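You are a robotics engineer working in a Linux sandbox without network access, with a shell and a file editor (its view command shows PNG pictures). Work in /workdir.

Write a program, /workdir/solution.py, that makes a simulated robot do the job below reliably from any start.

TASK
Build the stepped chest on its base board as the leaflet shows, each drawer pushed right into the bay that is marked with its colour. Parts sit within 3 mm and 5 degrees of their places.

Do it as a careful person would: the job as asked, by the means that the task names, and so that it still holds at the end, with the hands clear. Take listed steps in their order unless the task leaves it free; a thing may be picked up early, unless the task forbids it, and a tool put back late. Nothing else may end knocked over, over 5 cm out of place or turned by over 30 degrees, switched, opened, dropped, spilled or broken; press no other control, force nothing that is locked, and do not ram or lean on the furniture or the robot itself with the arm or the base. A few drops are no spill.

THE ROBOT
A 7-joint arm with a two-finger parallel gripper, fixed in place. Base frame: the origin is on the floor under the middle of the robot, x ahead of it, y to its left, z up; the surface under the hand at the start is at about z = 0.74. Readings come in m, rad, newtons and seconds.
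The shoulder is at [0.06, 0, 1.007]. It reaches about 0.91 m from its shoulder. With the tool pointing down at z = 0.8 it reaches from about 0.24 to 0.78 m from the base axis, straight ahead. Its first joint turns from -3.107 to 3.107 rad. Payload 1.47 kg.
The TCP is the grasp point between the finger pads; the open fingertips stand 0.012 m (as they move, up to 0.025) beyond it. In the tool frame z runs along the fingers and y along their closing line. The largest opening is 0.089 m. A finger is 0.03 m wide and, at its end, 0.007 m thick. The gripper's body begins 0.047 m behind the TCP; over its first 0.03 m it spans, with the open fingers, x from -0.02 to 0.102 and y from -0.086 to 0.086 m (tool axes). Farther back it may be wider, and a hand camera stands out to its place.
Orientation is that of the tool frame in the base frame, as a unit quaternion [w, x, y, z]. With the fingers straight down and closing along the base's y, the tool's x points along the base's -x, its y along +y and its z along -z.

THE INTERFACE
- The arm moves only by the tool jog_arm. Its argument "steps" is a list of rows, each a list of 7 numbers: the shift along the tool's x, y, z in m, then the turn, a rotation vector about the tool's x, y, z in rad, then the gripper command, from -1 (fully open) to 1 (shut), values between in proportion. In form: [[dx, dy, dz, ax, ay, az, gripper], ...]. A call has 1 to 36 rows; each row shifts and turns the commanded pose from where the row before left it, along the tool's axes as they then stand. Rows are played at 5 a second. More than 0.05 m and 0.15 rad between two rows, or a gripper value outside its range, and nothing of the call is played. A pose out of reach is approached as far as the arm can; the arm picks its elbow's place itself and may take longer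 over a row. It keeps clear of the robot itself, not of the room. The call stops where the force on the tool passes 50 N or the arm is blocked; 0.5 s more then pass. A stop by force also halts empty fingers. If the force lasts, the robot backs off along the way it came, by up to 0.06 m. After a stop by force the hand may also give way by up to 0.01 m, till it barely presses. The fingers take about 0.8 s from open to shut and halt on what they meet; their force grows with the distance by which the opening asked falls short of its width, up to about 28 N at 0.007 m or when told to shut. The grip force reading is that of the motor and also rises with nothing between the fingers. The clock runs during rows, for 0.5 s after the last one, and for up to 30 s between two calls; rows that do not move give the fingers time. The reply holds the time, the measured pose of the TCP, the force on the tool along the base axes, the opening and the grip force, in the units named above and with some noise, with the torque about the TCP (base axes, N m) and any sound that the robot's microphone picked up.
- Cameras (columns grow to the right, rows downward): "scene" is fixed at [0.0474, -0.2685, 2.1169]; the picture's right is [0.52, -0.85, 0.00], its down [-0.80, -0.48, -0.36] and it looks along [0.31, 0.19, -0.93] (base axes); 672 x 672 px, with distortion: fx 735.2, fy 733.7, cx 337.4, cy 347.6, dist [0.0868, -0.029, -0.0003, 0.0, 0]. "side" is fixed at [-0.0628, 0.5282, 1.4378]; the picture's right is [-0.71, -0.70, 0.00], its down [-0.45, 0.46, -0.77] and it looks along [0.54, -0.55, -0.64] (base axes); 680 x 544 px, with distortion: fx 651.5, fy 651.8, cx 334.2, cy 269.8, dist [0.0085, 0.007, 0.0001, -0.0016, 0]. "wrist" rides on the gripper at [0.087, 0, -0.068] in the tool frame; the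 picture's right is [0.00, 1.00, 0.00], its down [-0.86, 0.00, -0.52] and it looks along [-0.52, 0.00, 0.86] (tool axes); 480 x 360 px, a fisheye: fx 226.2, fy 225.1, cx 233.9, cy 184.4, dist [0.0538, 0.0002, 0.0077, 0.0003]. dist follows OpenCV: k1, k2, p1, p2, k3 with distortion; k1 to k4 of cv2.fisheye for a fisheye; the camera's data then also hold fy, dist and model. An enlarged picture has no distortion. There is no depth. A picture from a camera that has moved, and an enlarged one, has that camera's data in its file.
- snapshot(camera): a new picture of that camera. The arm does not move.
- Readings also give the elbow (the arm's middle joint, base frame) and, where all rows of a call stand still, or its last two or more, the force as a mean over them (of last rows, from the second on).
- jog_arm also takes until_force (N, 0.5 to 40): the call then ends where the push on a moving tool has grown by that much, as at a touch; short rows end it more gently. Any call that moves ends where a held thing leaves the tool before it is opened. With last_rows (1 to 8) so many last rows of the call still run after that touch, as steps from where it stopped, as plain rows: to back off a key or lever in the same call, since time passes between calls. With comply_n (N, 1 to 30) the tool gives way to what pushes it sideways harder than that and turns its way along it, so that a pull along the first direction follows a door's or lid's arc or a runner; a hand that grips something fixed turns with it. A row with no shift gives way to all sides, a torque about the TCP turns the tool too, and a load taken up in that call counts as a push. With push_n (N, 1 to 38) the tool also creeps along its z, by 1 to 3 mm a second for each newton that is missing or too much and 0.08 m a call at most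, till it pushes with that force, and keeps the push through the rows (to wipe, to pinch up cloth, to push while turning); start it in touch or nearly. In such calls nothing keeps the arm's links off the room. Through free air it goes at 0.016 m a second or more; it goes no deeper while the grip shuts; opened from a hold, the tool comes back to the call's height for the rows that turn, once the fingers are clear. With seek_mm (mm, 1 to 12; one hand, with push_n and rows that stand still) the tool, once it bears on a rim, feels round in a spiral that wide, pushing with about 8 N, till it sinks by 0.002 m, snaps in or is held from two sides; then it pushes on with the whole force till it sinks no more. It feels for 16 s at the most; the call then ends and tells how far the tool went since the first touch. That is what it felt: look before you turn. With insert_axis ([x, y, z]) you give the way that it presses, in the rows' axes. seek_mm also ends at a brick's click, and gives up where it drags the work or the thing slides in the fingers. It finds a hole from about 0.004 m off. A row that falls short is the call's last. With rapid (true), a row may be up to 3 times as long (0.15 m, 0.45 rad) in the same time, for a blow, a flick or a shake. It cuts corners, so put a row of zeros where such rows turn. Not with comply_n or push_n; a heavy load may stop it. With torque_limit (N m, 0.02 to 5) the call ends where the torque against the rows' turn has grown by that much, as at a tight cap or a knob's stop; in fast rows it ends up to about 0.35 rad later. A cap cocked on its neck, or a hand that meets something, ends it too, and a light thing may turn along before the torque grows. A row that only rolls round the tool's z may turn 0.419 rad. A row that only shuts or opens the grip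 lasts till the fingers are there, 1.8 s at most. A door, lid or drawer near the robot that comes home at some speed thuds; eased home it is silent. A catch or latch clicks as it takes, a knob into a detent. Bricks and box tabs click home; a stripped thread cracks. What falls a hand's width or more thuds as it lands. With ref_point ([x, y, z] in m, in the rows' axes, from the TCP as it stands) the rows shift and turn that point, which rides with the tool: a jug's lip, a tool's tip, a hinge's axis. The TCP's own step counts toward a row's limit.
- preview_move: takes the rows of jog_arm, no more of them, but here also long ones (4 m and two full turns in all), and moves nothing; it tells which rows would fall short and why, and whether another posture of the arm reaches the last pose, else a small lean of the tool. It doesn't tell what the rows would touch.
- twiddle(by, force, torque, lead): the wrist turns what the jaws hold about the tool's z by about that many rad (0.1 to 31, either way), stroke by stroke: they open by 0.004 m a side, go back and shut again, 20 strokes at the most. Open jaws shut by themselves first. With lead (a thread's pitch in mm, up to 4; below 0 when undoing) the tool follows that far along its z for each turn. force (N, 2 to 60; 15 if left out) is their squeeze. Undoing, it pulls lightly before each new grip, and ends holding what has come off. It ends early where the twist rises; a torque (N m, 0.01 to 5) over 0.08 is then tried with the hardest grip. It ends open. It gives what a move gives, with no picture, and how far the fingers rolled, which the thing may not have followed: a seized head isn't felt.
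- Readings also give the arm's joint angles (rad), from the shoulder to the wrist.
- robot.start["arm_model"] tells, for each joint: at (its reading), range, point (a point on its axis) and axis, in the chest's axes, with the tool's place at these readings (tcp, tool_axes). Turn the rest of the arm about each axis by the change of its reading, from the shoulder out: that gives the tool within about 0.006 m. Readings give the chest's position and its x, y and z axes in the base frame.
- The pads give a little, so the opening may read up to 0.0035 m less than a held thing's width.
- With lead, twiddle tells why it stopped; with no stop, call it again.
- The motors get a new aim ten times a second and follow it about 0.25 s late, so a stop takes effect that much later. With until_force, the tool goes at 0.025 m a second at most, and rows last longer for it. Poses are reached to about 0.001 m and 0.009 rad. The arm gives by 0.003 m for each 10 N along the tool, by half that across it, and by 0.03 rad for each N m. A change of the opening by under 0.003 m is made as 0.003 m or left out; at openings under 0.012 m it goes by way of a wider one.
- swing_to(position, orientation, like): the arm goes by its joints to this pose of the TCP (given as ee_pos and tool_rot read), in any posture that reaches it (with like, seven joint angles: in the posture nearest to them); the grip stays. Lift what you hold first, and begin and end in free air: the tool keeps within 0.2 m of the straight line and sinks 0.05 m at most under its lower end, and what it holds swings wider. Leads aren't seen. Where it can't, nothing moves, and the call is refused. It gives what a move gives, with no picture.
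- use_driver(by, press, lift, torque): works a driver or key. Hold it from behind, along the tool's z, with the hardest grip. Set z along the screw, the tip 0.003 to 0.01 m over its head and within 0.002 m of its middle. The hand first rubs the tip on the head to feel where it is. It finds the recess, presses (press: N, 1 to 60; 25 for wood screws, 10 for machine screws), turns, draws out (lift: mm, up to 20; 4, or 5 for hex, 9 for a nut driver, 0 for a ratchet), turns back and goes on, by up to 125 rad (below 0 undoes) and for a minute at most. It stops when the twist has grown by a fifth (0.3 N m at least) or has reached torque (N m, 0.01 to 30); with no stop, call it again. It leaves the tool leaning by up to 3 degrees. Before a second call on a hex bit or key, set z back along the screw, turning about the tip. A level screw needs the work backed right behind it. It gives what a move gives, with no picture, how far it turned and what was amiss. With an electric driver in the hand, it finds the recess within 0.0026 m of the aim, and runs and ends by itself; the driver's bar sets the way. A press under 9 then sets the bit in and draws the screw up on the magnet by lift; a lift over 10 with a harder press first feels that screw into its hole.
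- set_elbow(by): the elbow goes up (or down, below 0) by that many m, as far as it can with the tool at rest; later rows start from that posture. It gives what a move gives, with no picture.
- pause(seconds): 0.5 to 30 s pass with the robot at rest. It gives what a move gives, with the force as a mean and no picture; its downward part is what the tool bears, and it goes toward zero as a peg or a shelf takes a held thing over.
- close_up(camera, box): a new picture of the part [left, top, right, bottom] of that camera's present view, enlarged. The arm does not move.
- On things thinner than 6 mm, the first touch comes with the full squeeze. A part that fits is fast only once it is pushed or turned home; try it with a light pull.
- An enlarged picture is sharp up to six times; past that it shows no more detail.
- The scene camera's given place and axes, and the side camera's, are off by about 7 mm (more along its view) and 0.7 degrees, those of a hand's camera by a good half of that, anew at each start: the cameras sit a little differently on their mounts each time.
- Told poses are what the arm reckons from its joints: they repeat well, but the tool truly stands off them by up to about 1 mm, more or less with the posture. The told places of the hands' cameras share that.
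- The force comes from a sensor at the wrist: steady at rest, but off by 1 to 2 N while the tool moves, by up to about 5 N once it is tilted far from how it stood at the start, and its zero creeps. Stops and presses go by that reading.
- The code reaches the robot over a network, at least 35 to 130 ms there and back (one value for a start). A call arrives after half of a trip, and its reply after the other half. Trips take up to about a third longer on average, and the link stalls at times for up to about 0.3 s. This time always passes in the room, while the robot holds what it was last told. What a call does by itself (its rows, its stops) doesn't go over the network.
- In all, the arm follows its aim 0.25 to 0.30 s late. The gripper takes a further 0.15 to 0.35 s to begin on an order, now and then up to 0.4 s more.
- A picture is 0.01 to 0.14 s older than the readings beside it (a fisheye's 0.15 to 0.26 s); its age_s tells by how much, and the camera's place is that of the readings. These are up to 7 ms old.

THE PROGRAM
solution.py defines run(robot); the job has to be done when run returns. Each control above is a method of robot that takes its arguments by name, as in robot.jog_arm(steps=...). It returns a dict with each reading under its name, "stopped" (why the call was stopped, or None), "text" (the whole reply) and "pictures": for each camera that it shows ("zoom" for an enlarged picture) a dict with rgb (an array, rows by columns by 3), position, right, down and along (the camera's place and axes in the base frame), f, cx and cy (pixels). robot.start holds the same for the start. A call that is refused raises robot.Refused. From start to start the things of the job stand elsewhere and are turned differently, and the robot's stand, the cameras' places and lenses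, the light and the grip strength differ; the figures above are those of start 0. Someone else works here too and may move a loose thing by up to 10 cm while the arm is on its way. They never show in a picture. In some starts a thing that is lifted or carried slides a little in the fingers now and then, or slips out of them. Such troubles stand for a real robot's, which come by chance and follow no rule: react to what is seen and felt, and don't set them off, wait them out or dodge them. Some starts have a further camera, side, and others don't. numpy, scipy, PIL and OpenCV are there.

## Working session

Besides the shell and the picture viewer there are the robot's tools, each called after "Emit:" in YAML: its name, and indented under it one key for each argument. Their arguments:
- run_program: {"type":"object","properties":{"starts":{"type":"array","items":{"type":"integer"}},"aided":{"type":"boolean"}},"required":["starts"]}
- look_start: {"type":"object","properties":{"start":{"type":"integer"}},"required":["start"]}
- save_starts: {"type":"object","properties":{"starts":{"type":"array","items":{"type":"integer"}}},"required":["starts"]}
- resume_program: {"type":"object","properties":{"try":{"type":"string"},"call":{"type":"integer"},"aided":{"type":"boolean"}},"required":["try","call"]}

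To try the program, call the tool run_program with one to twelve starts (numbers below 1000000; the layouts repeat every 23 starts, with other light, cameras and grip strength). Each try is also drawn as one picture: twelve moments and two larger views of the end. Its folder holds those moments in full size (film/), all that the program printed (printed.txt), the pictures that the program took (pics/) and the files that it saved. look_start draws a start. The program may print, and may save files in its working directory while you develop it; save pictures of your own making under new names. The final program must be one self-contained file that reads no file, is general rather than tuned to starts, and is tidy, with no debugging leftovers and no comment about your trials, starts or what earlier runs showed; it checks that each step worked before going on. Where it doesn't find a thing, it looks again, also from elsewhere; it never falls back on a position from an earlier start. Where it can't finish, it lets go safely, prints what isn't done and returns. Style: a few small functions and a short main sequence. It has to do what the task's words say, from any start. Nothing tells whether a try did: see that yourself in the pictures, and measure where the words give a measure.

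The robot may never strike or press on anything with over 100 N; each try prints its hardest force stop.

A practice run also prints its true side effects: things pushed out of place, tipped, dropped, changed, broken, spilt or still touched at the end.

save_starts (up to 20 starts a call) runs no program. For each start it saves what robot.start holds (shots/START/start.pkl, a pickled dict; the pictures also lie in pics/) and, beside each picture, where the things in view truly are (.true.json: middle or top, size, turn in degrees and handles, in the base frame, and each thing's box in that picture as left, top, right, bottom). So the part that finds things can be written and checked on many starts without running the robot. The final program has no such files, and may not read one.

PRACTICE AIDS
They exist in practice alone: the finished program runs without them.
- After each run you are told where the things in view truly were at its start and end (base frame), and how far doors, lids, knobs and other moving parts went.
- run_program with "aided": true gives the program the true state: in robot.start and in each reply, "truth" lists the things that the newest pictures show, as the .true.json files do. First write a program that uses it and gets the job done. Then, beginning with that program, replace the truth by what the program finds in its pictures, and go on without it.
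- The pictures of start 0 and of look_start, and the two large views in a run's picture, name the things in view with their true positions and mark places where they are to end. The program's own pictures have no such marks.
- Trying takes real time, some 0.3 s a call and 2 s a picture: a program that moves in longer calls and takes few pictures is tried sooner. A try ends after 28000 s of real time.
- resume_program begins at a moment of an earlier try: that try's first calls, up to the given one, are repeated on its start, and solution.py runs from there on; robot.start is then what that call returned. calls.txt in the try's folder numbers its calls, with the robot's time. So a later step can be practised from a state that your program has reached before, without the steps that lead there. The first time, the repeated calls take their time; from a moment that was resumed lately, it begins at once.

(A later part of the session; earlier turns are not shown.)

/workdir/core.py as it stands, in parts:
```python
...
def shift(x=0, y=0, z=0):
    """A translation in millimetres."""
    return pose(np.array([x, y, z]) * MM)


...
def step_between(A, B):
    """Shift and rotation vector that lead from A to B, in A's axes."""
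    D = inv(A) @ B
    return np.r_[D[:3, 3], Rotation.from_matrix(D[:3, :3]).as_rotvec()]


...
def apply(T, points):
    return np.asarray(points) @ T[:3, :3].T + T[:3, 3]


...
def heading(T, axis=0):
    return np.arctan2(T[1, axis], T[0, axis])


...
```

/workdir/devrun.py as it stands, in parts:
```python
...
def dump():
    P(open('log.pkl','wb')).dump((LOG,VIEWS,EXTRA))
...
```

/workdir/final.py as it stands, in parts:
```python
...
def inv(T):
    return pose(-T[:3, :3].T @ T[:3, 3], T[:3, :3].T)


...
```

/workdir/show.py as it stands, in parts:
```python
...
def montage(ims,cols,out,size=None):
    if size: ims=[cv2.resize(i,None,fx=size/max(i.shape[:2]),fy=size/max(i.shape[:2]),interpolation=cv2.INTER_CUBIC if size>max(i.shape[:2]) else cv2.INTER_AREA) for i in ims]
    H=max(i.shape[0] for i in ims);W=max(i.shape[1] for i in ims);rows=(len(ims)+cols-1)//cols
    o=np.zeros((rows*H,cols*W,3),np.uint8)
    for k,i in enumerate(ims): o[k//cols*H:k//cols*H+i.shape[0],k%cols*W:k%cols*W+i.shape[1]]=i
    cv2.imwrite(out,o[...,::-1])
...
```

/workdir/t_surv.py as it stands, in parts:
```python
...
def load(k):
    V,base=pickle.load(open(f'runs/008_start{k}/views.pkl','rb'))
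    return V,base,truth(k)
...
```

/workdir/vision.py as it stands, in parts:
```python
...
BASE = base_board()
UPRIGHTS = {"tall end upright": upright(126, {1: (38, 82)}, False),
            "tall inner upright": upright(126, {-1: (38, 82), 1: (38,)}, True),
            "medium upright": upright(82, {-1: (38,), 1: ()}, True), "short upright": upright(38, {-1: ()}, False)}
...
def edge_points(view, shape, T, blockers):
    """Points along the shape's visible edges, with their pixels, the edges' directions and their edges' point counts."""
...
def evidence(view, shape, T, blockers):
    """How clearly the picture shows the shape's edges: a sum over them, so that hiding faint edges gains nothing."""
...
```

```bash
cd /workdir; cat > t95.py <<'E'
import sys,devrun,numpy as np,cv2
from skills import *
run,a,b=sys.argv[1],int(sys.argv[2]),int(sys.argv[3])
L,V,X_=devrun.load(run)
st=devrun.U(open(f'runs/{run}/cp1.pkl','rb')).load();chest=st['extra']['chest']
last={}
for e in L:
    if e['who'] in('fitted','measure_guides') and a<=e['ids'][0]<=b: last.setdefault(e['ids'][0],[]).append(e)
for i,es in last.items():
    v=V[i]
    if es[0]['who']=='fitted':
        e=es[0];T=inv(v.tool)@e['T']
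        if i==min(last): H=inv(v.tool)@e['T0']
        print(i,'held',f"{e['sup']:.2f}",(step_between(H,T)*1e3).round(1),'in chest',(apply(inv(chest)@e['T'],[0,.0395,.003])*1e3).round(1),(step_between(chest,e['T'])[3:]*1e3).round(),len(es))
    else:
        print(i,'guides',[(round(e['sup'],2),(step_between(e['T0'],e['T'])*1e3).round(1).tolist()) for e in es])
E
python3 t95.py 085_start63 81 110
```

```text
82 held 0.93 [-0.1 -0.1  0.   2.4  0.5 -0.6] in chest [-57.4 -58.7  40.1] [ 1.  3. -3.] 20
83 guides [(0.56, [0.4, -0.0, -0.1, 0.2, 0.6, 1.3]), (0.58, [0.4, -0.2, -0.3, 0.7, 0.5, 1.9])]
84 held 0.99 [-0.1 -0.1 -0.   2.7  0.9 -1.5] in chest [-56.4 -47.   40.7] [-7. -3. -4.] 1
85 held 0.96 [-0.1 -0.2  0.2  7.5  0.7 -1.7] in chest [-56.6 -59.3  42.2] [ 4.  3. -4.] 1
86 guides [(0.46, [0.4, 0.1, -0.0, -0.0, 0.4, 1.4]), (0.58, [0.0, 0.0, 0.1, -0.0, 0.0, -0.1])]
87 held 0.98 [-0.1 -0.2  0.3  8.8  1.  -2.5] in chest [-56.7 -46.4  41.2] [-1. -3.  4.] 1
88 held 0.98 [-0.1 -0.2  0.3 10.4  0.8 -2.5] in chest [-57.5 -59.   42.5] [ 0. -3.  4.] 1
89 guides [(0.55, [0.3, 0.1, 0.0, -0.1, 0.3, 1.5]), (0.57, [-0.2, 0.0, 0.0, -0.1, -0.1, 0.7])]
90 held 1.00 [-0.1 -0.2  0.3 10.5  1.  -3.3] in chest [-57.7 -47.1  41.1] [ 1. -3.  3.] 1
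91 held 0.97 [-0.1 -0.3  0.5 15.   0.9 -3.3] in chest [-56.6 -58.6  41.9] [ 5. -3. -5.] 1
92 guides [(0.46, [0.5, 0.1, -0.0, -0.1, 0.5, 1.3]), (0.5, [0.3, 0.0, 0.1, 0.0, 0.3, -0.1])]
93 held 0.98 [-0.1 -0.3  0.5 16.1  1.  -4. ] in chest [-55.5 -46.6  41.1] [-7. -2.  3.] 1
94 held 0.74 [-0.2 -0.5  0.4 15.9  1.7 -2.6] in chest [-56.7 -59.1  41.3] [-0.  4.  4.] 84
95 guides [(0.53, [0.1, 0.0, -0.0, 0.0, 0.2, 1.0]), (0.55, [0.2, -0.0, 0.0, 0.0, 0.2, 0.6])]
96 held 0.80 [-0.2 -0.5  0.5 16.6  1.9 -3.3] in chest [-56.6 -46.7  39.7] [-1. -8. -6.] 84
97 held 0.71 [-0.4 -0.6  0.4 17.   2.4 -1.4] in chest [-56.4 -58.6  40.9] [-0. -7. -4.] 84
98 guides [(0.64, [0.4, 0.1, 0.1, -0.3, 0.5, 1.7]), (0.45, [0.2, -0.1, -0.1, 0.3, 0.1, -0.5])]
99 held 0.75 [-0.4 -0.6  0.5 17.9  3.1 -0.9] in chest [-56.4 -46.7  43. ] [ 1. -7. -3.] 84
100 held 0.73 [-0.5 -0.6  0.4 17.5  3.2 -0.3] in chest [-57.5 -59.1  41.5] [1. 6. 7.] 84
101 guides [(0.46, [0.0, 0.0, 0.0, -0.1, 0.1, -0.0]), (0.56, [0.1, 0.0, 0.1, -0.1, 0.2, 0.8])]
102 held 0.71 [-0.5 -0.6  0.4 17.8  3.5  0.2] in chest [-58.  -47.1  39.7] [-0. -6. -2.] 84
103 held 0.75 [-0.5 -0.6  0.4 17.7  3.4  0.4] in chest [-57.1 -59.1  40.6] [-6.  0. -2.] 84
104 guides [(0.52, [0.1, 0.0, 0.0, -0.1, 0.0, 0.3]), (0.45, [0.3, -0.0, 0.0, 0.1, 0.3, 1.1])]
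105 held 0.76 [-0.5 -0.6  0.4 18.1  4.1  1.1] in chest [-55.5 -47.6  42.9] [-6.  1. -2.] 84
106 held 0.73 [-0.5 -0.7  0.4 18.2  4.1  1.1] in chest [-56.4 -58.6  41.7] [ 7.  0. -1.] 84
107 guides [(0.51, [-0.3, -0.0, -0.0, 0.1, -0.2, -0.7]), (0.45, [-0.7, 0.2, 0.2, -0.4, -0.8, -2.0])]
108 held 0.73 [-0.5 -0.7  0.4 18.4  4.3  1.5] in chest [-56.5 -46.5  40.1] [-6.  1. -0.] 84
109 held 0.70 [-0.6 -0.7  0.4 19.   4.6  2.1] in chest [-56.4 -58.8  41.6] [-0. -5.  0.] 20
110 guides [(0.48, [0.3, 0.0, -0.0, -0.0, 0.2, 0.3]), (0.53, [0.4, -0.1, 0.0, 0.1, 0.4, 0.6])]
```

```bash
cd /workdir; sed -n '/^5[0-3][0-9] /p' runs/085_start63/trace.txt | cut -c1-170 | sed 's/ q[-0-9. ]* w/ w/' | head -50; cat lg2.py
```

```text
500 jog_arm grip/travel/dropping p[438.8 407.5 825.7] w65.3 F[-0.4 -0.8  1.2]   
502 jog_arm take/grip/dropping p[437.8 408.6 805.9] w65.5 F[-0.4 -0.8  1.8]   
503 jog_arm fit_shelf/take/grip p[437.6 408.8 775.6] w65.3 F[-0.5 -0.9  0.9]   
504 jog_arm take/grip/set_opening p[437.5 408.9 775.8] w52.8 F[-0.7 -1.1  1. ]   
505 jog_arm take/lift/dropping p[437.3 409.1 800.1] w52.8 F[-0.6 -0.4  0.5]   
506 every row is in reach
507 jog_arm insert/carry/dropping p[372.9  76.4 822.8] w52.8 F[-0.7 -1.   1.2]   
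508 jog_arm carry/press/glide p[373.1  76.6 810.8] w52.8 F[-0.6 -1.   1. ]   
511 jog_arm line/line_up/dropping p[376.9  75.6 810. ] w52.8 F[-1.  -1.   0.9]   
512 jog_arm line/line_up/settle p[385.   75.4 811.8] w52.8 F[-0.6 -1.3  1. ]   
513 jog_arm line_up/settle/dropping p[385.2  75.4 811.8] w52.8 F[-0.4 -1.1  0.8]   
515 jog_arm insert/press/glide p[387.3  75.5 811.2] w52.8 F[-0.9 -1.1  0.9] stopped in row 4: the force on the tool changed by as 
516 jog_arm fit_shelf/insert/glide p[379.   75.  811.4] w52.8 F[-0.5 -0.9  0.8]   
517 jog_arm fit_shelf/insert/dropping p[372.7  75.7 812.5] w52.8 F[-0.6 -0.9  0.8]   
520 jog_arm line/line_up/dropping p[377.2  75.6 812.4] w52.8 F[-0.7 -0.6  0.7]   
521 jog_arm line/line_up/settle p[385.1  74.9 812.2] w52.8 F[-0.8 -1.   0.8]   
522 jog_arm line_up/settle/dropping p[385.1  76.5 812. ] w52.8 F[-0.9 -0.8  0.7]   
523 jog_arm line_up/settle/dropping p[385.1  75.  810.7] w52.8 F[-0.7 -0.9  0.6]   
524 jog_arm line_up/settle/dropping p[384.9  76.  811.9] w52.8 F[-0.8 -0.7  0.6]   
525 jog_arm line_up/settle/dropping p[385.7  75.2 811.6] w52.8 F[-0.5 -1.   0.7]   
527 jog_arm insert/press/glide p[387.2  74.9 811.4] w52.8 F[-1.  -0.8  0.8] stopped in row 4: the force on the tool changed by as 
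528 jog_arm fit_shelf/insert/glide p[379.1  75.3 812.1] w52.8 F[-0.4 -1.   0.7]   
529 jog_arm fit_shelf/insert/dropping p[373.1  75.6 813. ] w52.8 F[-0.5 -0.9  0.8]   
532 jog_arm line/line_up/dropping p[377.2  76.3 812.9] w52.8 F[-0.7 -0.7  0.8]   
533 jog_arm line/line_up/settle p[385.2  76.1 812.4] w52.8 F[-0.9 -1.1  0.4]   
534 jog_arm line_up/settle/dropping p[386.1  76.8 811.5] w52.8 F[-0.7 -0.8  0.8]   
535 jog_arm line_up/settle/dropping p[385.1  76.1 811.6] w52.8 F[-0.9 -1.   0.5]   
537 jog_arm insert/press/glide p[387.1  76.1 811.6] w52.8 F[-1.1 -0.5  0.6] stopped in row 4: the force on the tool changed by as 
538 jog_arm fit_shelf/insert/glide p[379.6  76.4 812. ] w52.8 F[-0.8 -0.8  1. ]   
539 jog_arm fit_shelf/insert/dropping p[373.7  76.  812.3] w52.8 F[-0.3 -0.8  0.6]   
# python3 lg2.py run cols size ids : overlay of the best-supported fit of each view
import sys,devrun
from t_surv import *
L,V,X=devrun.load(sys.argv[1]);ims=[];size=int(sys.argv[3])
for i in eval(sys.argv[4]):
    ls=[l for l in L if i in l['ids']];v=V[i];z=size/480
    im=cv2.resize(v.rgb,None,fx=z,fy=z,interpolation=cv2.INTER_CUBIC)
    l=max(ls,key=lambda l:l['sup']);bl=l['k'].get('blockers',l['a'][2] if len(l['a'])>2 else ())
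    pts,px,run,_=edge_points(v,l['shape'],l['T'],bl)
    for p in (px+.5)*z-.5: cv2.circle(im,tuple((p*16).astype(int)),12,(0,255,255),-1,cv2.LINE_AA,4)
    print(i,l['who'],round(l['sup'],2),step_between(ls[0]['T0'],l['T'])*1e3)
    cv2.putText(im,str(i),(3,18),0,.6,(255,255,0),2);ims.append(im)
montage(ims,int(sys.argv[2]),'m0.png')
```

```bash
cd /workdir; python3 lg2.py 085_start63 2 760 '[83,84,87,93]'
```

```text
83 measure_guides 0.58 [57.4 -0.2 -0.3  0.7  0.5  1.9]
84 fitted 0.99 [-0.   0.  -0.   0.3  0.4 -0.9]
87 fitted 0.98 [-0.   0.   0.   1.4  0.3 -0.9]
93 fitted 0.98 [-0.   0.  -0.   1.2  0.1 -0.7]
```

View /workdir/m0.png

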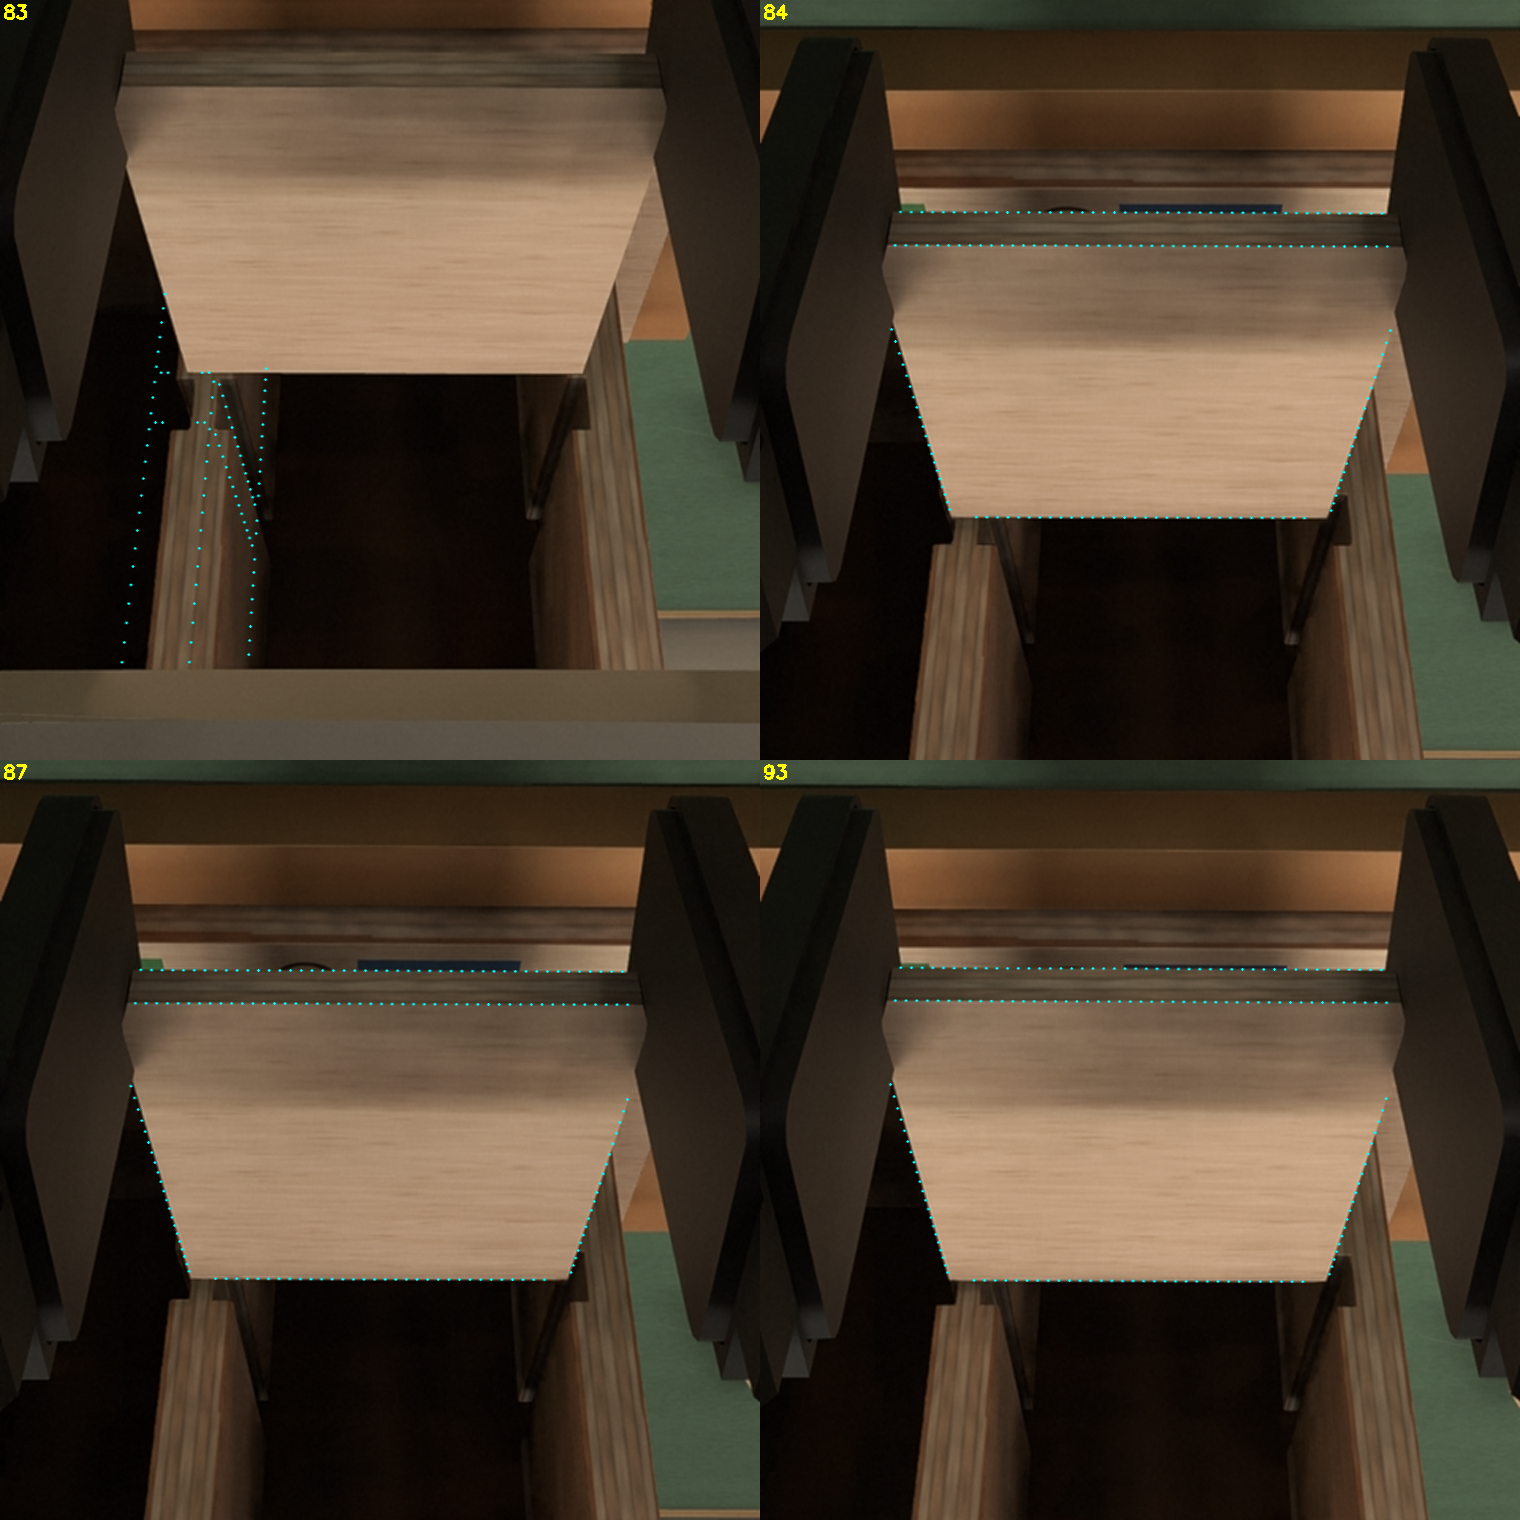

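```bash
cd /workdir; cat > lg3.py <<'E'
# python3 lg3.py run cp cols size ids : overlay of all built parts (nominal places)
import sys,devrun
from t_surv import *
import skills
run=sys.argv[1];L,V,X=devrun.load(run);ims=[];size=int(sys.argv[4])
st=devrun.U(open(f'runs/{run}/cp{sys.argv[2]}.pkl','rb')).load();built=st['extra']['built'];chest=st['extra']['chest']
solids=[(t.pose,t.shape.blocks) for t in built]
for i in eval(sys.argv[5]):
    v=V[i];z=size/max(v.rgb.shape[:2])
    im=cv2.resize((255*(v.rgb/255)**.7).astype(np.uint8),None,fx=z,fy=z,interpolation=cv2.INTER_CUBIC)
    for shape,T in [(t.shape,t.pose) for t in built]+[(BASE,chest)]:
        pts,px,run_,_=edge_points(v,shape,T,solids)
        for p in (px+.5)*z-.5: cv2.circle(im,tuple((p*16).astype(int)),12,(0,255,255),-1,cv2.LINE_AA,4)
    cv2.putText(im,str(i),(3,18),0,.6,(255,255,0),2);ims.append(im)
montage(ims,int(sys.argv[3]),'m0.png')
E
python3 lg3.py 085_start63 10 3 560 '[79,80,83,110,157,160]'; tail -30 runs/085_start63/printed.txt | cut -c1-300
```

```text
/workdir/handling.py:485: RuntimeWarning: invalid value encountered in arccos
  print(f"\n  restage w{handle.width:.0f} lean {np.arccos(-(thing.pose @ handle.pose)[2, 2] * .9999):.2f} {np.arccos(-(T @ handle.pose)[2, 2] * .9999):.2f} to", apply(inv(bench.chest) @ T, thing.shape.middle).round(3) * 1e3, T[2, :3].round(), f"@{bench.arm.robot.n}", end=" ")  # DEBUG
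built 20 | shelf board: it did not go in @630  | shelf board: it did not go in @1023 [] cpu 246
```

View /workdir/m0.png

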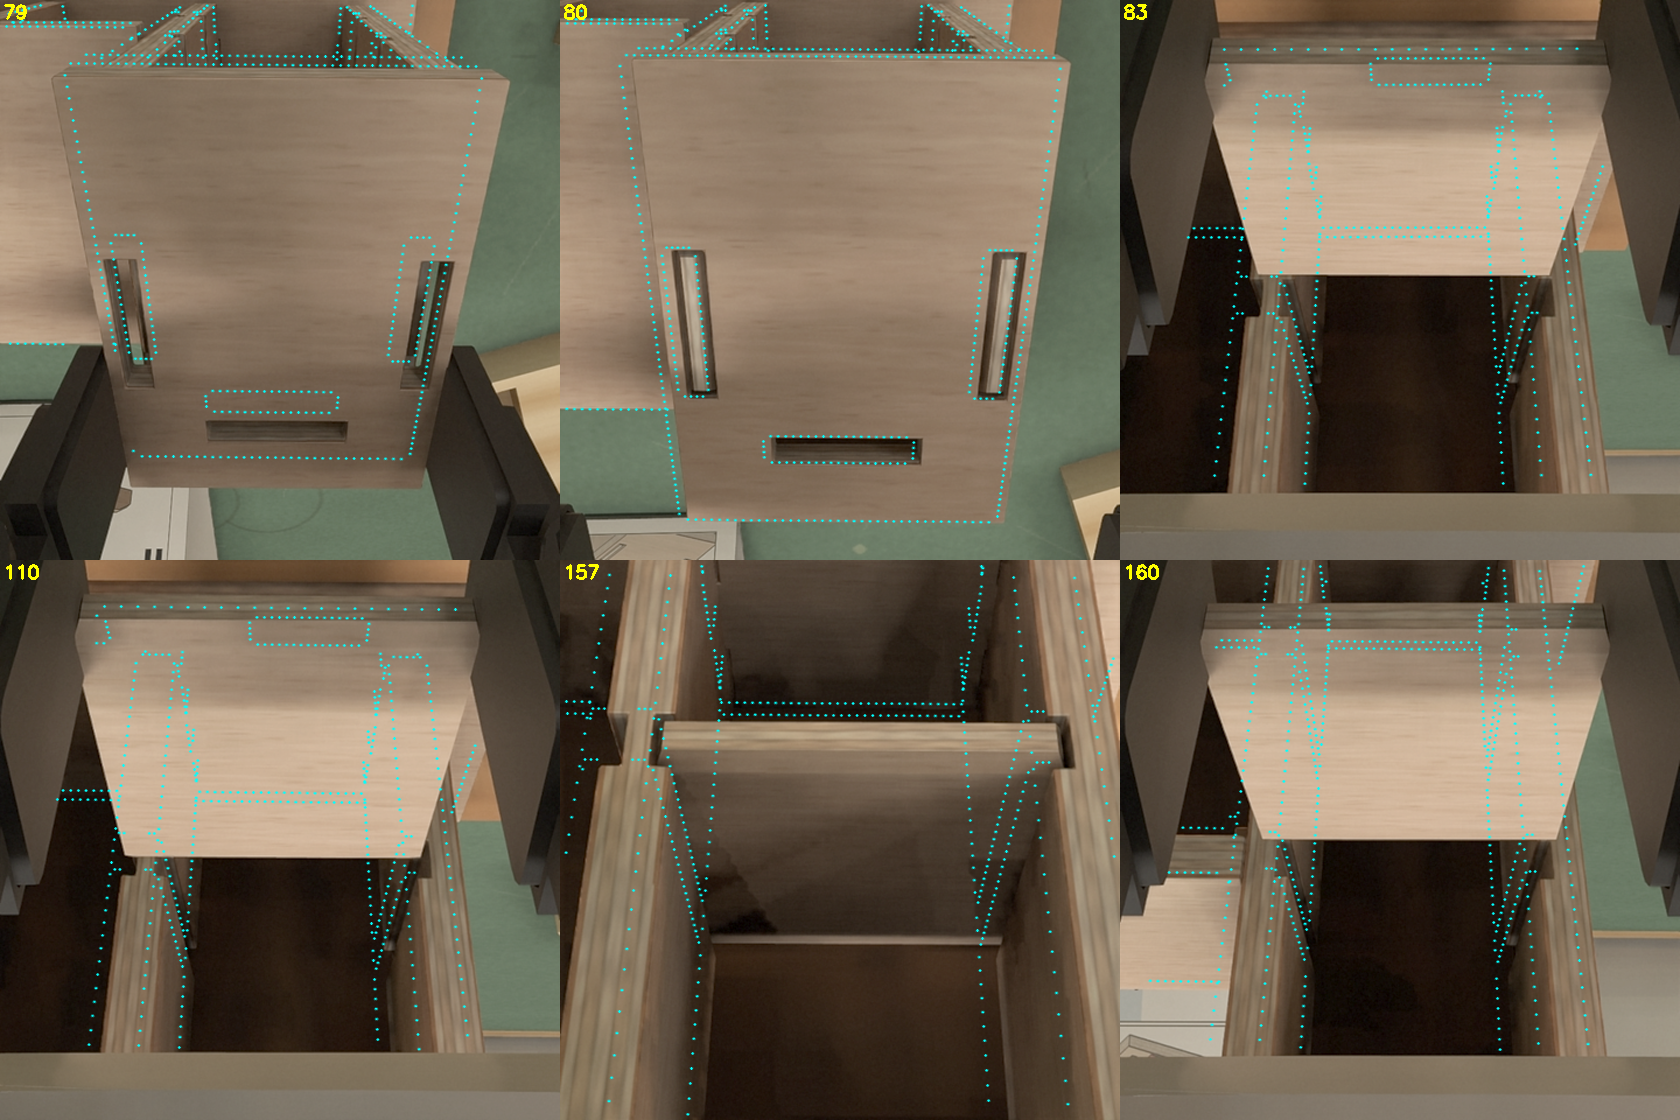

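```bash
cd /workdir; cat > t96.py <<'E'
import sys,devrun,numpy as np,cv2,glob
from skills import *
for run in sorted(glob.glob('runs/085_start*')):
    run=run[5:]
    st=devrun.U(open(f'runs/{run}/cp1.pkl','rb')).load();chest=st['extra']['chest']
    L,V,X_=devrun.load(run)
    print(run,(chest[:3,3]*1e3).round(1),round(np.degrees(heading(chest)),2),(step_between(np.eye(4),st['error'])*1e3).round(1))
    print('   ',' '.join(f"{e['sup']:.2f}/{step_between(e['T0'],e['T'])[0]*1e3:.1f}" for e in L if e['who']=='measure_guides' and e['shape'] in (BASE,*UPRIGHTS.values()))[:420])
E
python3 t96.py; ls runs/085_start63/film | head -20; cat bench.py | sed -n 1,120p
```

```text
085_start58 [ 515.5 -129.5  758.3] -89.91 [-3.2  0.8  9.3  1.   2.9 -3.6]
    0.93/-0.0 1.00/0.0 0.87/-0.3 1.00/-0.1 0.92/-0.3 0.88/-0.3 0.85/-0.4 0.83/-0.1 0.83/0.0 0.76/0.1 0.90/-0.3 0.00/0.0 0.93/-0.4 0.00/0.0 0.84/0.2 0.78/0.1 0.95/-0.3 0.76/-0.2 0.94/-0.1 0.85/0.2 0.83/0.1 0.75/0.1 0.90/0.3 0.90/0.2 0.85/0.1 0.88/0.5 0.91/-0.2 0.98/0.1 0.87/0.0 0.81/0.0 0.84/0.2 0.92/0.3 0.78/0.1 0.92/0.3
085_start60 [516.   20.  757.8] -89.94 [-1.1  0.9  6.2 -1.7  5.  -3. ]
    1.00/-0.9 1.00/-0.8 1.00/-0.1 0.94/-1.4 1.00/-0.8 0.95/-1.2 0.80/-0.8 0.86/-1.0 0.82/-1.0 0.86/-1.1 0.78/-0.7 0.85/-1.0 0.00/0.0 0.87/-0.8 0.00/0.0 0.73/-0.5 0.72/-0.3 0.83/-1.5 0.75/-1.1 0.59/-1.2 0.72/-0.9 0.71/-0.9 0.80/-0.9 0.72/-1.0 0.58/0.6 0.90/-0.8 0.85/-0.4 0.97/-0.6 0.96/-0.3 0.81/-0.3 0.74/-0.6 0.87/-0.7 0.84/-0.5 0.83/-0.3 0.53/-0.1
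085_start61 [464.4 -79.7 758.3] -89.96 [-2.8  1.8 11.3  2.5  0.6  1.8]
    1.00/-0.0 0.00/-0.4 0.99/-0.1 0.92/-0.4 1.00/-0.7 0.93/-1.0 0.88/-0.7 0.87/-1.0 0.73/-0.7 0.77/-0.8 0.85/-0.7 0.81/-0.5 0.00/0.0 0.89/-0.5 0.00/0.0 0.78/-0.3 0.74/0.1 0.93/-0.5 0.82/-0.3 0.94/-0.7 0.85/-0.3 0.80/-0.5 0.88/-0.4 0.89/-0.4 0.77/-0.3 0.90/-0.7 0.84/-0.4 1.00/-0.5 0.91/-0.2 0.85/-0.6 0.68/-0.3 0.74/-0.6 0.92/-0.3 0.72/-0.5 0.98/-0.4
085_start63 [516.2  19.  757.5] -89.94 [ 0.3 -0.7 -4.9 -0.1 -1.1 -0.8]
    0.77/-0.7 0.00/0.0 1.00/-0.7 1.00/0.0 0.83/-0.8 0.90/-1.2 0.78/-0.8 0.82/-0.9 0.85/-0.8 0.80/-0.7 0.89/-1.5 0.00/0.0 0.84/-1.4 0.00/0.0 0.84/-1.0 0.75/-1.2 0.56/0.4 0.58/0.4 0.46/0.4 0.58/0.0 0.55/0.3 0.57/-0.2 0.46/0.5 0.50/0.3 0.53/0.1 0.55/0.2 0.64/0.4 0.45/0.2 0.46/0.0 0.56/0.1 0.52/0.1 0.45/0.3 0.51/-0.3 0.45/-0.7 0.48/0.3 0.53/0.4 0.55/-0.3 0.44/0.0 0.54/-0.5 0.42/0.0 0.49/0.4 0.54/0.2 0.40/0.3 0.63/0.0 0.50/-0
085_start67 [565.2 -80.  758. ] -89.99 [-1.4  2.  -4.6 -9.  -0.1 -3.5]
    1.00/-0.4 1.00/0.0 1.00/-0.3 1.00/-0.3 1.00/-0.3 0.95/-0.7 0.82/-0.4 0.88/-0.8 0.83/-0.6 0.82/-0.7 0.79/-0.5 0.95/-0.9 0.00/0.0 0.91/-0.9 0.50/-0.6 0.88/-0.5 0.74/-0.1 0.90/-0.8 0.75/-0.4 0.88/-0.9 0.63/-0.2 0.72/-1.0 0.65/-0.9 0.86/-0.8 0.88/-0.9 0.88/-1.1 0.73/-0.3 0.92/-0.7 0.81/-0.4 0.87/-0.5 0.73/-0.6 0.70/-0.6 0.90/-0.6 0.86/-0.7 0.81/-0.7 0.80/-0.8 0.60/-0.7
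085_start68 [ 566.2 -130.7  758.1] -90.11 [ 1.5  1.9 -1.1  2.9 -3.7 -2.3]
    0.88/-0.5 0.91/-0.6 0.91/-0.4 1.00/-0.4 0.85/-1.2 0.77/-0.5 0.81/-1.2 0.77/-0.6 0.75/-0.8 0.87/-0.6 0.80/-0.6 0.90/-0.2 0.79/-0.6 0.91/-0.4 0.58/0.3 0.00/0.0 0.81/-0.4 0.00/0.0 0.63/-0.6 0.71/0.0 0.64/-0.3 0.72/0.5 0.70/0.5 0.73/0.4 0.65/0.2 0.62/0.3 0.68/0.2 0.59/-0.6 0.72/0.5 0.67/-0.6 0.71/-0.4 0.34/-1.0 0.59/-0.4 0.58/-0.6 0.74/-0.1 0.77/-0.8 0.54/-0.5 0.70/0.4 0.70/-0.2 0.63/-0.6 0.66/-0.2 0.52/-0.6 0.72/-0.2 0.
085_start69 [515.3 -30.1 757.9] -90.02 [ 1.4 -1.3 -3.   5.  -7.1  0.5]
    0.89/-0.2 0.80/-0.2 0.93/-0.2 1.00/-0.3 0.93/-1.0 0.84/-0.8 0.87/-1.0 0.89/-0.9 0.83/-0.9 0.87/-0.4 0.81/-0.6 0.00/0.0 0.93/-1.0 0.00/0.0 0.90/-0.7 0.79/-0.5 0.95/-1.0 0.88/-0.8 0.92/-0.6 0.68/-0.1 0.95/-0.9 0.64/-0.7 0.93/-0.8 0.61/-0.7 0.79/-0.6 0.93/-0.6 0.84/-0.4 0.84/-0.0 0.83/-0.5 0.96/-0.1 0.94/-0.2 0.65/-0.1 0.66/-0.2 0.84/-0.2 0.82/-0.2 0.71/-0.2
085_start91 [ 565.2 -129.9  758.1] -89.94 [-2.7 -2.7  4.8 -2.6 -0.3 -1.7]
    0.97/-0.1 1.00/-0.7 0.75/-0.2 0.93/-0.3 0.91/-1.1 0.89/-0.9 0.92/-0.9 0.94/-0.6 0.82/-0.8 0.88/-0.7 0.92/-1.0 0.00/0.0 0.91/-0.2 0.00/0.0 0.89/-0.8 0.83/-0.3 0.93/-0.3 0.91/-0.1 0.93/-0.4 0.77/-0.2 0.84/-0.1 0.89/-0.1 0.85/-0.5 0.72/-0.5 0.92/-0.4 0.96/-0.3 0.96/-0.3 0.98/-0.4 0.83/-0.4 0.76/-0.3 0.78/-0.2 0.89/0.0 0.86/-0.3 0.87/-0.2
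00_0s.png
01_53s.png
02_119s.png
03_193s.png
04_309s.png
05_485s.png
06_744s.png
07_926s.png
08_1140s.png
09_1402s.png
10_1818s.png
11_2222s.png
from collections import namedtuple
from itertools import chain, islice
from scipy.optimize import linear_sum_assignment
from hunt import *


# ---------------------------------------------------------------- the bench

Part = namedtuple("Part", "name shape place fit")
Thing = namedtuple("Thing", "name shape pose")
SURE, FAMILIAR, LIKELY = 0.78, 0.7, 0.6  # the support needed for a new place, for a known one, and at the least
CHEST_ROOM = np.array([[(-105, 105), (-66, 54), (-2, 200)]]) * MM
DRAWER_ROOM = np.array([[(-38, 38), (-112, 0), (0, 100)]]) * MM
DRAWER_NAMES = ("left bay drawer", "middle bay drawer", "right bay drawer")
RAILS = ((TOP_RAILS, {"wide top board": WIDE_TOP, "narrow top board": NARROW_TOP}), (SHELF_RAILS, {"shelf board": SHELF}))
RACKS = ((UPRIGHT_RACK, (-75, -25, 25, 75), UPRIGHTS),
         (PANEL_RACK, (-105, -35, 35, 105), {**PANELS, "crest strip": CREST}))


def rests_on(holder, thing):
    """Whether the thing's middle is over that rack or those rails."""
    return (abs(apply(inv(holder.pose) @ thing.pose, thing.shape.middle)[:2]) < holder.shape.size[:2] * MM).all()


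class Bench:
    """What is known of the bench: the fixtures, the chest so far, the loose parts and the part in the hand."""

    def __init__(self, arm, plan):
        self.arm, self.eye = arm, Eye(arm)
        self.wanted, self.fixtures, self.built, self.stock = list(plan), [], [], []
        self.homes, self.spots, self.marks, self.failed = [], [], [], []
        self.chest = self.floor = self.last_seen = self.load = None

    def solids(self, but=None):
        return [(thing.pose, thing.shape.blocks) for thing in self.fixtures + self.built + self.stock if thing is not but]

    def in_the_way(self, shape, T):
        """Whether the shape at T lies on the base board, or before the bay into which the next part slides."""
        part = self.wanted[0]
        room = [(self.chest, CHEST_ROOM)] + [(self.chest @ shift(*part.place), DRAWER_ROOM)] * (part.shape is DRAWER)
        return gap(boxes([(T, shape.blocks)]), boxes(room)) < 0

    def lacks(self, name):
        return [part.name for part in self.wanted].count(name) > [thing.name for thing in self.stock].count(name)

    def lacking(self):
        return {part.name: part.shape for part in self.wanted if self.lacks(part.name)}

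    def forget(self, thing):
        self.stock = [other for other in self.stock if other is not thing]

    def vacant(self, shape, T):
        """Whether the middle of the shape lies outside the base board and the loose parts that are known."""
        for _, other, P in [Thing("base board", BASE, self.chest)] + self.stock:
            offset = apply(inv(P) @ T, shape.middle) - other.middle
            if (abs(offset) < np.ptp(other.corners, axis=0) / 2 + 10 * MM)[:2].all():
                return False
        return True

    def candidates(self, views, shape, count):
        found = search(views, shape, self.floor, self.chest[:2, 3], np.array([0.37, 0.62]), count, 2 * MM)
        return ((score, T) for score, T in found if self.vacant(shape, T))

    def drawer_name(self, views, T):
        """The name of the bay whose mark has the colour of this drawer's front, or None."""
        faces = np.array([[(-18, 3, 37), (18, 3, 37)], [(-18, 3, 0), (18, 3, 0)], [(-18, 0, 30), (18, 0, 30)],
                          [(-23.2, 3, 5), (-23.2, 3, 32)], [(23.2, 3, 5), (23.2, 3, 32)]])
        uppermost = faces[(faces.mean(1) @ T[2, :3]).argmax()]
        differences = np.linalg.norm(self.marks - colour_along(views, T, *uppermost), axis=1)
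        return DRAWER_NAMES[differences.argmin()] if differences.min() < 4 else None

    def stock_drawers(self, views):
        fits = [refine(views, DRAWER, T @ flip, FLAT, (4, 3, 2, 1.2, 1.2)) for _, T in self.candidates(views, DRAWER, 20)
                for flip in (np.eye(4), shift(y=83.5) @ turn(z=np.pi))]
        for T, support in sorted(fits, key=lambda fit: -fit[1]):
            name = self.drawer_name(views, T)
            if support > 0.45 and self.lacks(name) and self.vacant(DRAWER, T):
                self.stock.append(Thing(name, DRAWER, T))
                self.spots.append(apply(T, [0, 32 * MM, 0]))

    def stock_rails(self, views, rails, shapes):
        """Finds the boards of these kinds, in doubt with a closer look, and from them the rails that they lie on."""
        def fitted(pictures, T):
            return best_of(refine(pictures, shape, P, FLAT, (4, 3, 2, 1.2, 1.2)) for P in shape.turned(T, (Z,)))
        for name, shape in shapes.items():
            for score, T in self.candidates(views, shape, 12):
                if score > 0.55 and self.lacks(name):
                    T, support = fitted(views, T)
                    print(name[:6], f"{score:.2f} {support:.2f}", end=" ")  # DEBUG
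                    if support < 0.75:
                        T, support = fitted(self.close_views(shape, T), T)
                        print(f"close {support:.2f}", end=" ")  # DEBUG
                    if support > 0.7:
                        self.stock.append(Thing(name, shape, T))
        if not any(map(self.lacks, shapes)):
            first, *others = [thing.pose for thing in self.stock if thing.name in shapes]
            along = [0] + [(inv(first) @ T)[0, 3] / MM for T in others]
            self.fixtures.append(Thing("holder", rails, first @ shift((min(along) + max(along)) / 2, 0, -20.3)))

    def stock_rack(self, views, rack, slots, shapes):
        """Finds a rack, looks at it from two sides, tells which part stands in which slot and measures each enlarged."""
        space = box_corners([(slots[0] - 30, slots[-1] + 30), (-45, 45), (10, 140)]) * MM
        room = np.concatenate([apply(shift(z=shape.rest), shape.corners) for shape in shapes.values()])
        for _, T in self.candidates(views, rack, 3):
            T, close, details = refine(views, rack, T, FLAT, (4, 3, 2, 1.2, 1.2))[0], [], []
            for side in (-0.5, 0.5):
                target, facing = apply(T, [0, 0, 0.06]), heading(T) + np.pi / 2
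                stands = [self.eye.viewpoint(target, distance, hand(facing + share * side, lean), 0.2)
                          for share, distance, lean in ((1, 0.3, -0.7), (1, 0.34, -0.9), (0.5, 0.38, -1), (-0.3, 0.38, -1))]
                self.arm.travel(next(filter(self.arm.reaches, stands), stands[0]))
                close.append(self.eye.look(apply(T, space), 0))
                details.append([self.eye.look(apply(T @ shift(x), room), 2) for x in slots])
            T, _ = refine(close, rack, T, FLAT, (6, 4, 3, 2, 1.2, 1))
            spread, walls = (1.5, 1.5, 0.5, 10, 10, 10), [(T, rack.blocks)]
            fits = [[refine(close, shape, T @ shift(x, 0, shape.rest), spread, (3, 2, 1.2, 1, 1), walls) for x in slots]
                    for shape in shapes.values()]
            _, choice = linear_sum_assignment([[-support for _, support in row] for row in fits])
            found = [row[slot] for row, slot in zip(fits, choice)]
            print("  rack", *[f"{support:.2f}" for _, support in found], end="")  # DEBUG
            if np.mean([support for _, support in found]) > 0.55:
```

```bash
cd /workdir; cat > t97.py <<'E'
import sys,devrun,numpy as np,cv2,glob
from skills import *
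from multiprocessing import Pool
refine=devrun._refine
STARTS=[(0,0),(2,0),(-2,0),(0,2),(0,-2)]
def job(run):
    st=devrun.U(open(f'runs/{run}/cp1.pkl','rb')).load();chest=st['extra']['chest']
    L,V,X_=devrun.load(run);by={};out=[]
    for e in L:
        if e['who']=='measure_guides': by.setdefault(e['ids'][0],[]).append(e)
    for i,es in by.items():
        v=V[i];res=[]
        for s in STARTS:
            D=shift(*chest[:3,:3]@[*s,0]);sup=[];ev=[];off=[]
            for e in es:
                T,su=refine([v],e['shape'],D@e['T0'],*e['a'])
                sup.append(su);ev.append(max(evidence(v,e['shape'],T,e['a'][2]),-9) if su else 0)
                pt=apply(e['T0'],e['shape'].middle)
                off.append((apply(T@inv(e['T0']),pt)-pt)@chest[:3,:3]*1e3)
            res.append((np.mean(sup),np.sum(ev),np.average(off,axis=0,weights=np.array(sup)+1e-3)))
        out.append((i,len(es),res))
    return run,out
import pickle
with Pool(4) as p: R=p.map(job,[r[5:] for r in sorted(glob.glob('runs/085_start*'))])
pickle.dump(R,open('/tmp/g.pkl','wb'))
for run,out in R:
    print(run,len(out));n=0
    for i,k,res in out:
        b=max(res,key=lambda r:r[1]);a=res[0]
        if np.linalg.norm(b[2]-a[2])>0.5:
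            n+=1
            if n<9: print(f"  {i} n{k} sup {a[0]:.2f}->{b[0]:.2f} ev {a[1]:.1f}->{b[1]:.1f}",a[2],b[2])
    print('  changed',n)
E
time python3 t97.py
```

```text
085_start58 20
  62 n2 sup 0.80->0.78 ev 16.9->17.3 [ 0.1  0.7 -0.5] [ 0.3  1.1 -0.2]
  93 n2 sup 0.79->0.88 ev 4.7->5.3 [0.1 0.  0.1] [ 0.1 -1.8  0.4]
  98 n2 sup 0.90->0.90 ev 4.9->5.4 [0.2 0.  0.1] [ 0.3 -1.8  0.4]
  117 n2 sup 0.95->0.94 ev 4.4->4.4 [-0.  -0.1 -0.1] [-0.  -1.9  0.2]
  121 n2 sup 0.84->0.89 ev 4.8->5.4 [0.  0.  0.2] [ 0.1 -1.8  0.5]
  125 n2 sup 0.88->0.85 ev 3.0->3.3 [0.3 0.  0.1] [ 0.2 -1.9  0.3]
  129 n2 sup 0.85->0.89 ev 3.5->3.7 [ 0.2 -0.  -0. ] [ 0.2 -1.9  0.3]
  changed 7
085_start60 21
  38 n1 sup 1.00->0.89 ev 0.8->1.2 [-0.1 -0.2 -0.1] [-1.6 -0.2 -0. ]
  71 n2 sup 0.43->0.48 ev 7.0->8.3 [-1.1 -0.   0.4] [-1.8  0.4 -0.1]
  76 n2 sup 0.44->0.46 ev 6.6->7.4 [-0.9  0.1  0. ] [-1.4  0.1 -0.2]
  91 n2 sup 0.65->0.69 ev 2.5->4.1 [-1.1 -0.   0. ] [-1.4  0.2  0.3]
  96 n2 sup 0.76->0.72 ev 2.8->3.3 [-0.9  0.1  0.3] [-0.9  2.   0.1]
  101 n2 sup 0.65->0.83 ev 0.9->4.2 [-0.3  0.1  0.4] [-1.8  0.2  0.4]
  124 n2 sup 0.77->0.79 ev 4.1->4.2 [-0.5  0.1  0.2] [-0.4 -1.7  0.5]
  132 n2 sup 0.68->0.86 ev 2.2->2.2 [-0.2  0.1  0.3] [-0.1  2.   0.1]
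  changed 8
085_start61 21
  136 n2 sup 0.83->0.79 ev 4.6->5.0 [-0.4  0.   0.2] [-0.3 -1.8  0.5]
  140 n2 sup 0.87->0.84 ev 3.4->3.4 [-0.6  0.1  0.3] [-0.6 -1.7  0.6]
  144 n2 sup 0.95->0.93 ev 3.7->4.1 [-0.4  0.   0.2] [-0.4 -1.8  0.4]
  148 n2 sup 0.77->0.77 ev 3.9->4.3 [-0.5  0.1  0.2] [-0.5 -1.8  0.5]
  changed 4
085_start63 55
  30 n1 sup 0.77->0.74 ev 1.2->1.3 [-0.7 -0.   0. ] [-0.7  2.   0. ]
  35 n1 sup 0.00->1.00 ev 0.0->1.1 [0. 0. 0.] [ 0.2 -2.3 -0.1]
  83 n2 sup 0.57->0.89 ev 0.3->6.4 [ 0.5 -0.1 -0.2] [-2.7  0.1  0.2]
  86 n2 sup 0.52->0.71 ev -0.6->3.6 [0.2 0.  0. ] [-2.8  0.2  0.4]
  89 n2 sup 0.56->0.83 ev -0.6->4.8 [0.1 0.1 0. ] [-2.8  0.3  0.5]
  92 n2 sup 0.48->0.76 ev -0.8->4.4 [0.4 0.  0. ] [-2.6  0.3  0.5]
  95 n2 sup 0.54->0.72 ev -0.9->3.4 [0.2 0.  0. ] [-2.5  0.3  0.5]
  98 n2 sup 0.55->0.72 ev -0.7->3.6 [0.4 0.  0. ] [-2.6  0.3  0.5]
  changed 45
085_start67 22
  40 n1 sup 1.00->1.00 ev 1.8->2.2 [-0.3  0.4 -0. ] [-0.4  1.  -0.3]
  109 n2 sup 0.86->0.94 ev 2.8->3.6 [-0.6 -0.1 -0.1] [-0.6 -2.   0.1]
  135 n2 sup 0.70->0.75 ev 1.7->1.8 [-0.8  0.1  0.3] [-0.3  2.1  0.1]
  changed 3
085_start68 39
  30 n1 sup 0.88->0.94 ev 1.3->1.4 [-0.5  0.   0. ] [-1.1  0.1 -0. ]
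  50 n2 sup 0.81->0.85 ev 16.1->17.1 [-0.8 -0.4  0.1] [-1.2 -0.5 -0.2]
  53 n2 sup 0.79->0.86 ev 15.7->16.9 [-0.9 -0.2  0.2] [-1.4 -0.4 -0.2]
  74 n2 sup 0.29->0.44 ev 0.9->6.6 [ 0.3 -0.3 -0.1] [ 0.1 -2.8 -0.4]
  79 n2 sup 0.41->0.38 ev 5.1->5.4 [-0.4 -1.6 -0.8] [-0.1 -2.4 -0.2]
  89 n2 sup 0.68->0.80 ev -0.0->3.0 [0.1 0.  0.1] [-2.5  0.1  0.2]
  94 n2 sup 0.71->0.79 ev 0.6->4.6 [ 0.5 -0.1 -0.1] [-2.9  0.3  0.5]
  97 n2 sup 0.64->0.75 ev 0.1->3.0 [0.3 0.  0.1] [-2.7  0.2  0.4]
  changed 29
085_start69 21
  40 n1 sup 0.93->0.89 ev 1.6->2.7 [-0.2  0.2  0. ] [-0.3  0.6 -0.3]
  103 n2 sup 0.80->0.85 ev 4.6->5.6 [-0.9  0.2  0.4] [-0.8  2.1  0.3]
  106 n2 sup 0.77->0.78 ev 3.2->4.0 [-0.8  0.2  0.4] [-0.8  2.1  0.3]
  111 n2 sup 0.86->0.76 ev 4.3->4.5 [-0.6  0.1  0.2] [-0.4 -1.7  0.6]
  123 n2 sup 0.79->0.62 ev 3.7->3.8 [-0.2  0.2  0.4] [ 0.  -1.7  0.7]
  127 n2 sup 0.75->0.85 ev 2.5->2.6 [-0.2  0.1  0.1] [-0.   2.   0.1]
  139 n2 sup 0.76->0.75 ev 2.6->3.0 [-0.2  0.2  0.3] [-0.2 -1.7  0.6]
  changed 7
085_start91 20
  40 n1 sup 0.75->0.80 ev 1.1->2.1 [-0.2 -0.3 -0. ] [-1.9  0.1 -0.3]
  87 n2 sup 0.85->0.85 ev 6.2->6.6 [-0.3  0.1  0.2] [-0.3 -2.   0.2]
  92 n2 sup 0.87->0.89 ev 6.1->6.2 [-0.1  0.   0.1] [-0.1 -1.7  0.5]
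  97 n2 sup 0.78->0.88 ev 3.9->4.1 [-0.5  0.1  0.3] [-0.4 -1.8  0.5]
  101 n2 sup 0.94->0.87 ev 4.3->4.6 [-0.4  0.   0.2] [-0.4 -1.8  0.4]
  113 n2 sup 0.97->0.98 ev 4.2->4.7 [-0.4  0.   0.1] [-0.4 -1.8  0.4]
  117 n2 sup 0.79->0.86 ev 4.0->4.4 [-0.3 -0.   0.1] [-0.4 -1.8  0.4]
  121 n2 sup 0.84->0.86 ev 3.4->3.6 [-0.1 -0.  -0. ] [-0.2 -1.9  0.2]
  changed 9
real	1m1.986s
user	1m58.121s
sys	0m3.485s
```

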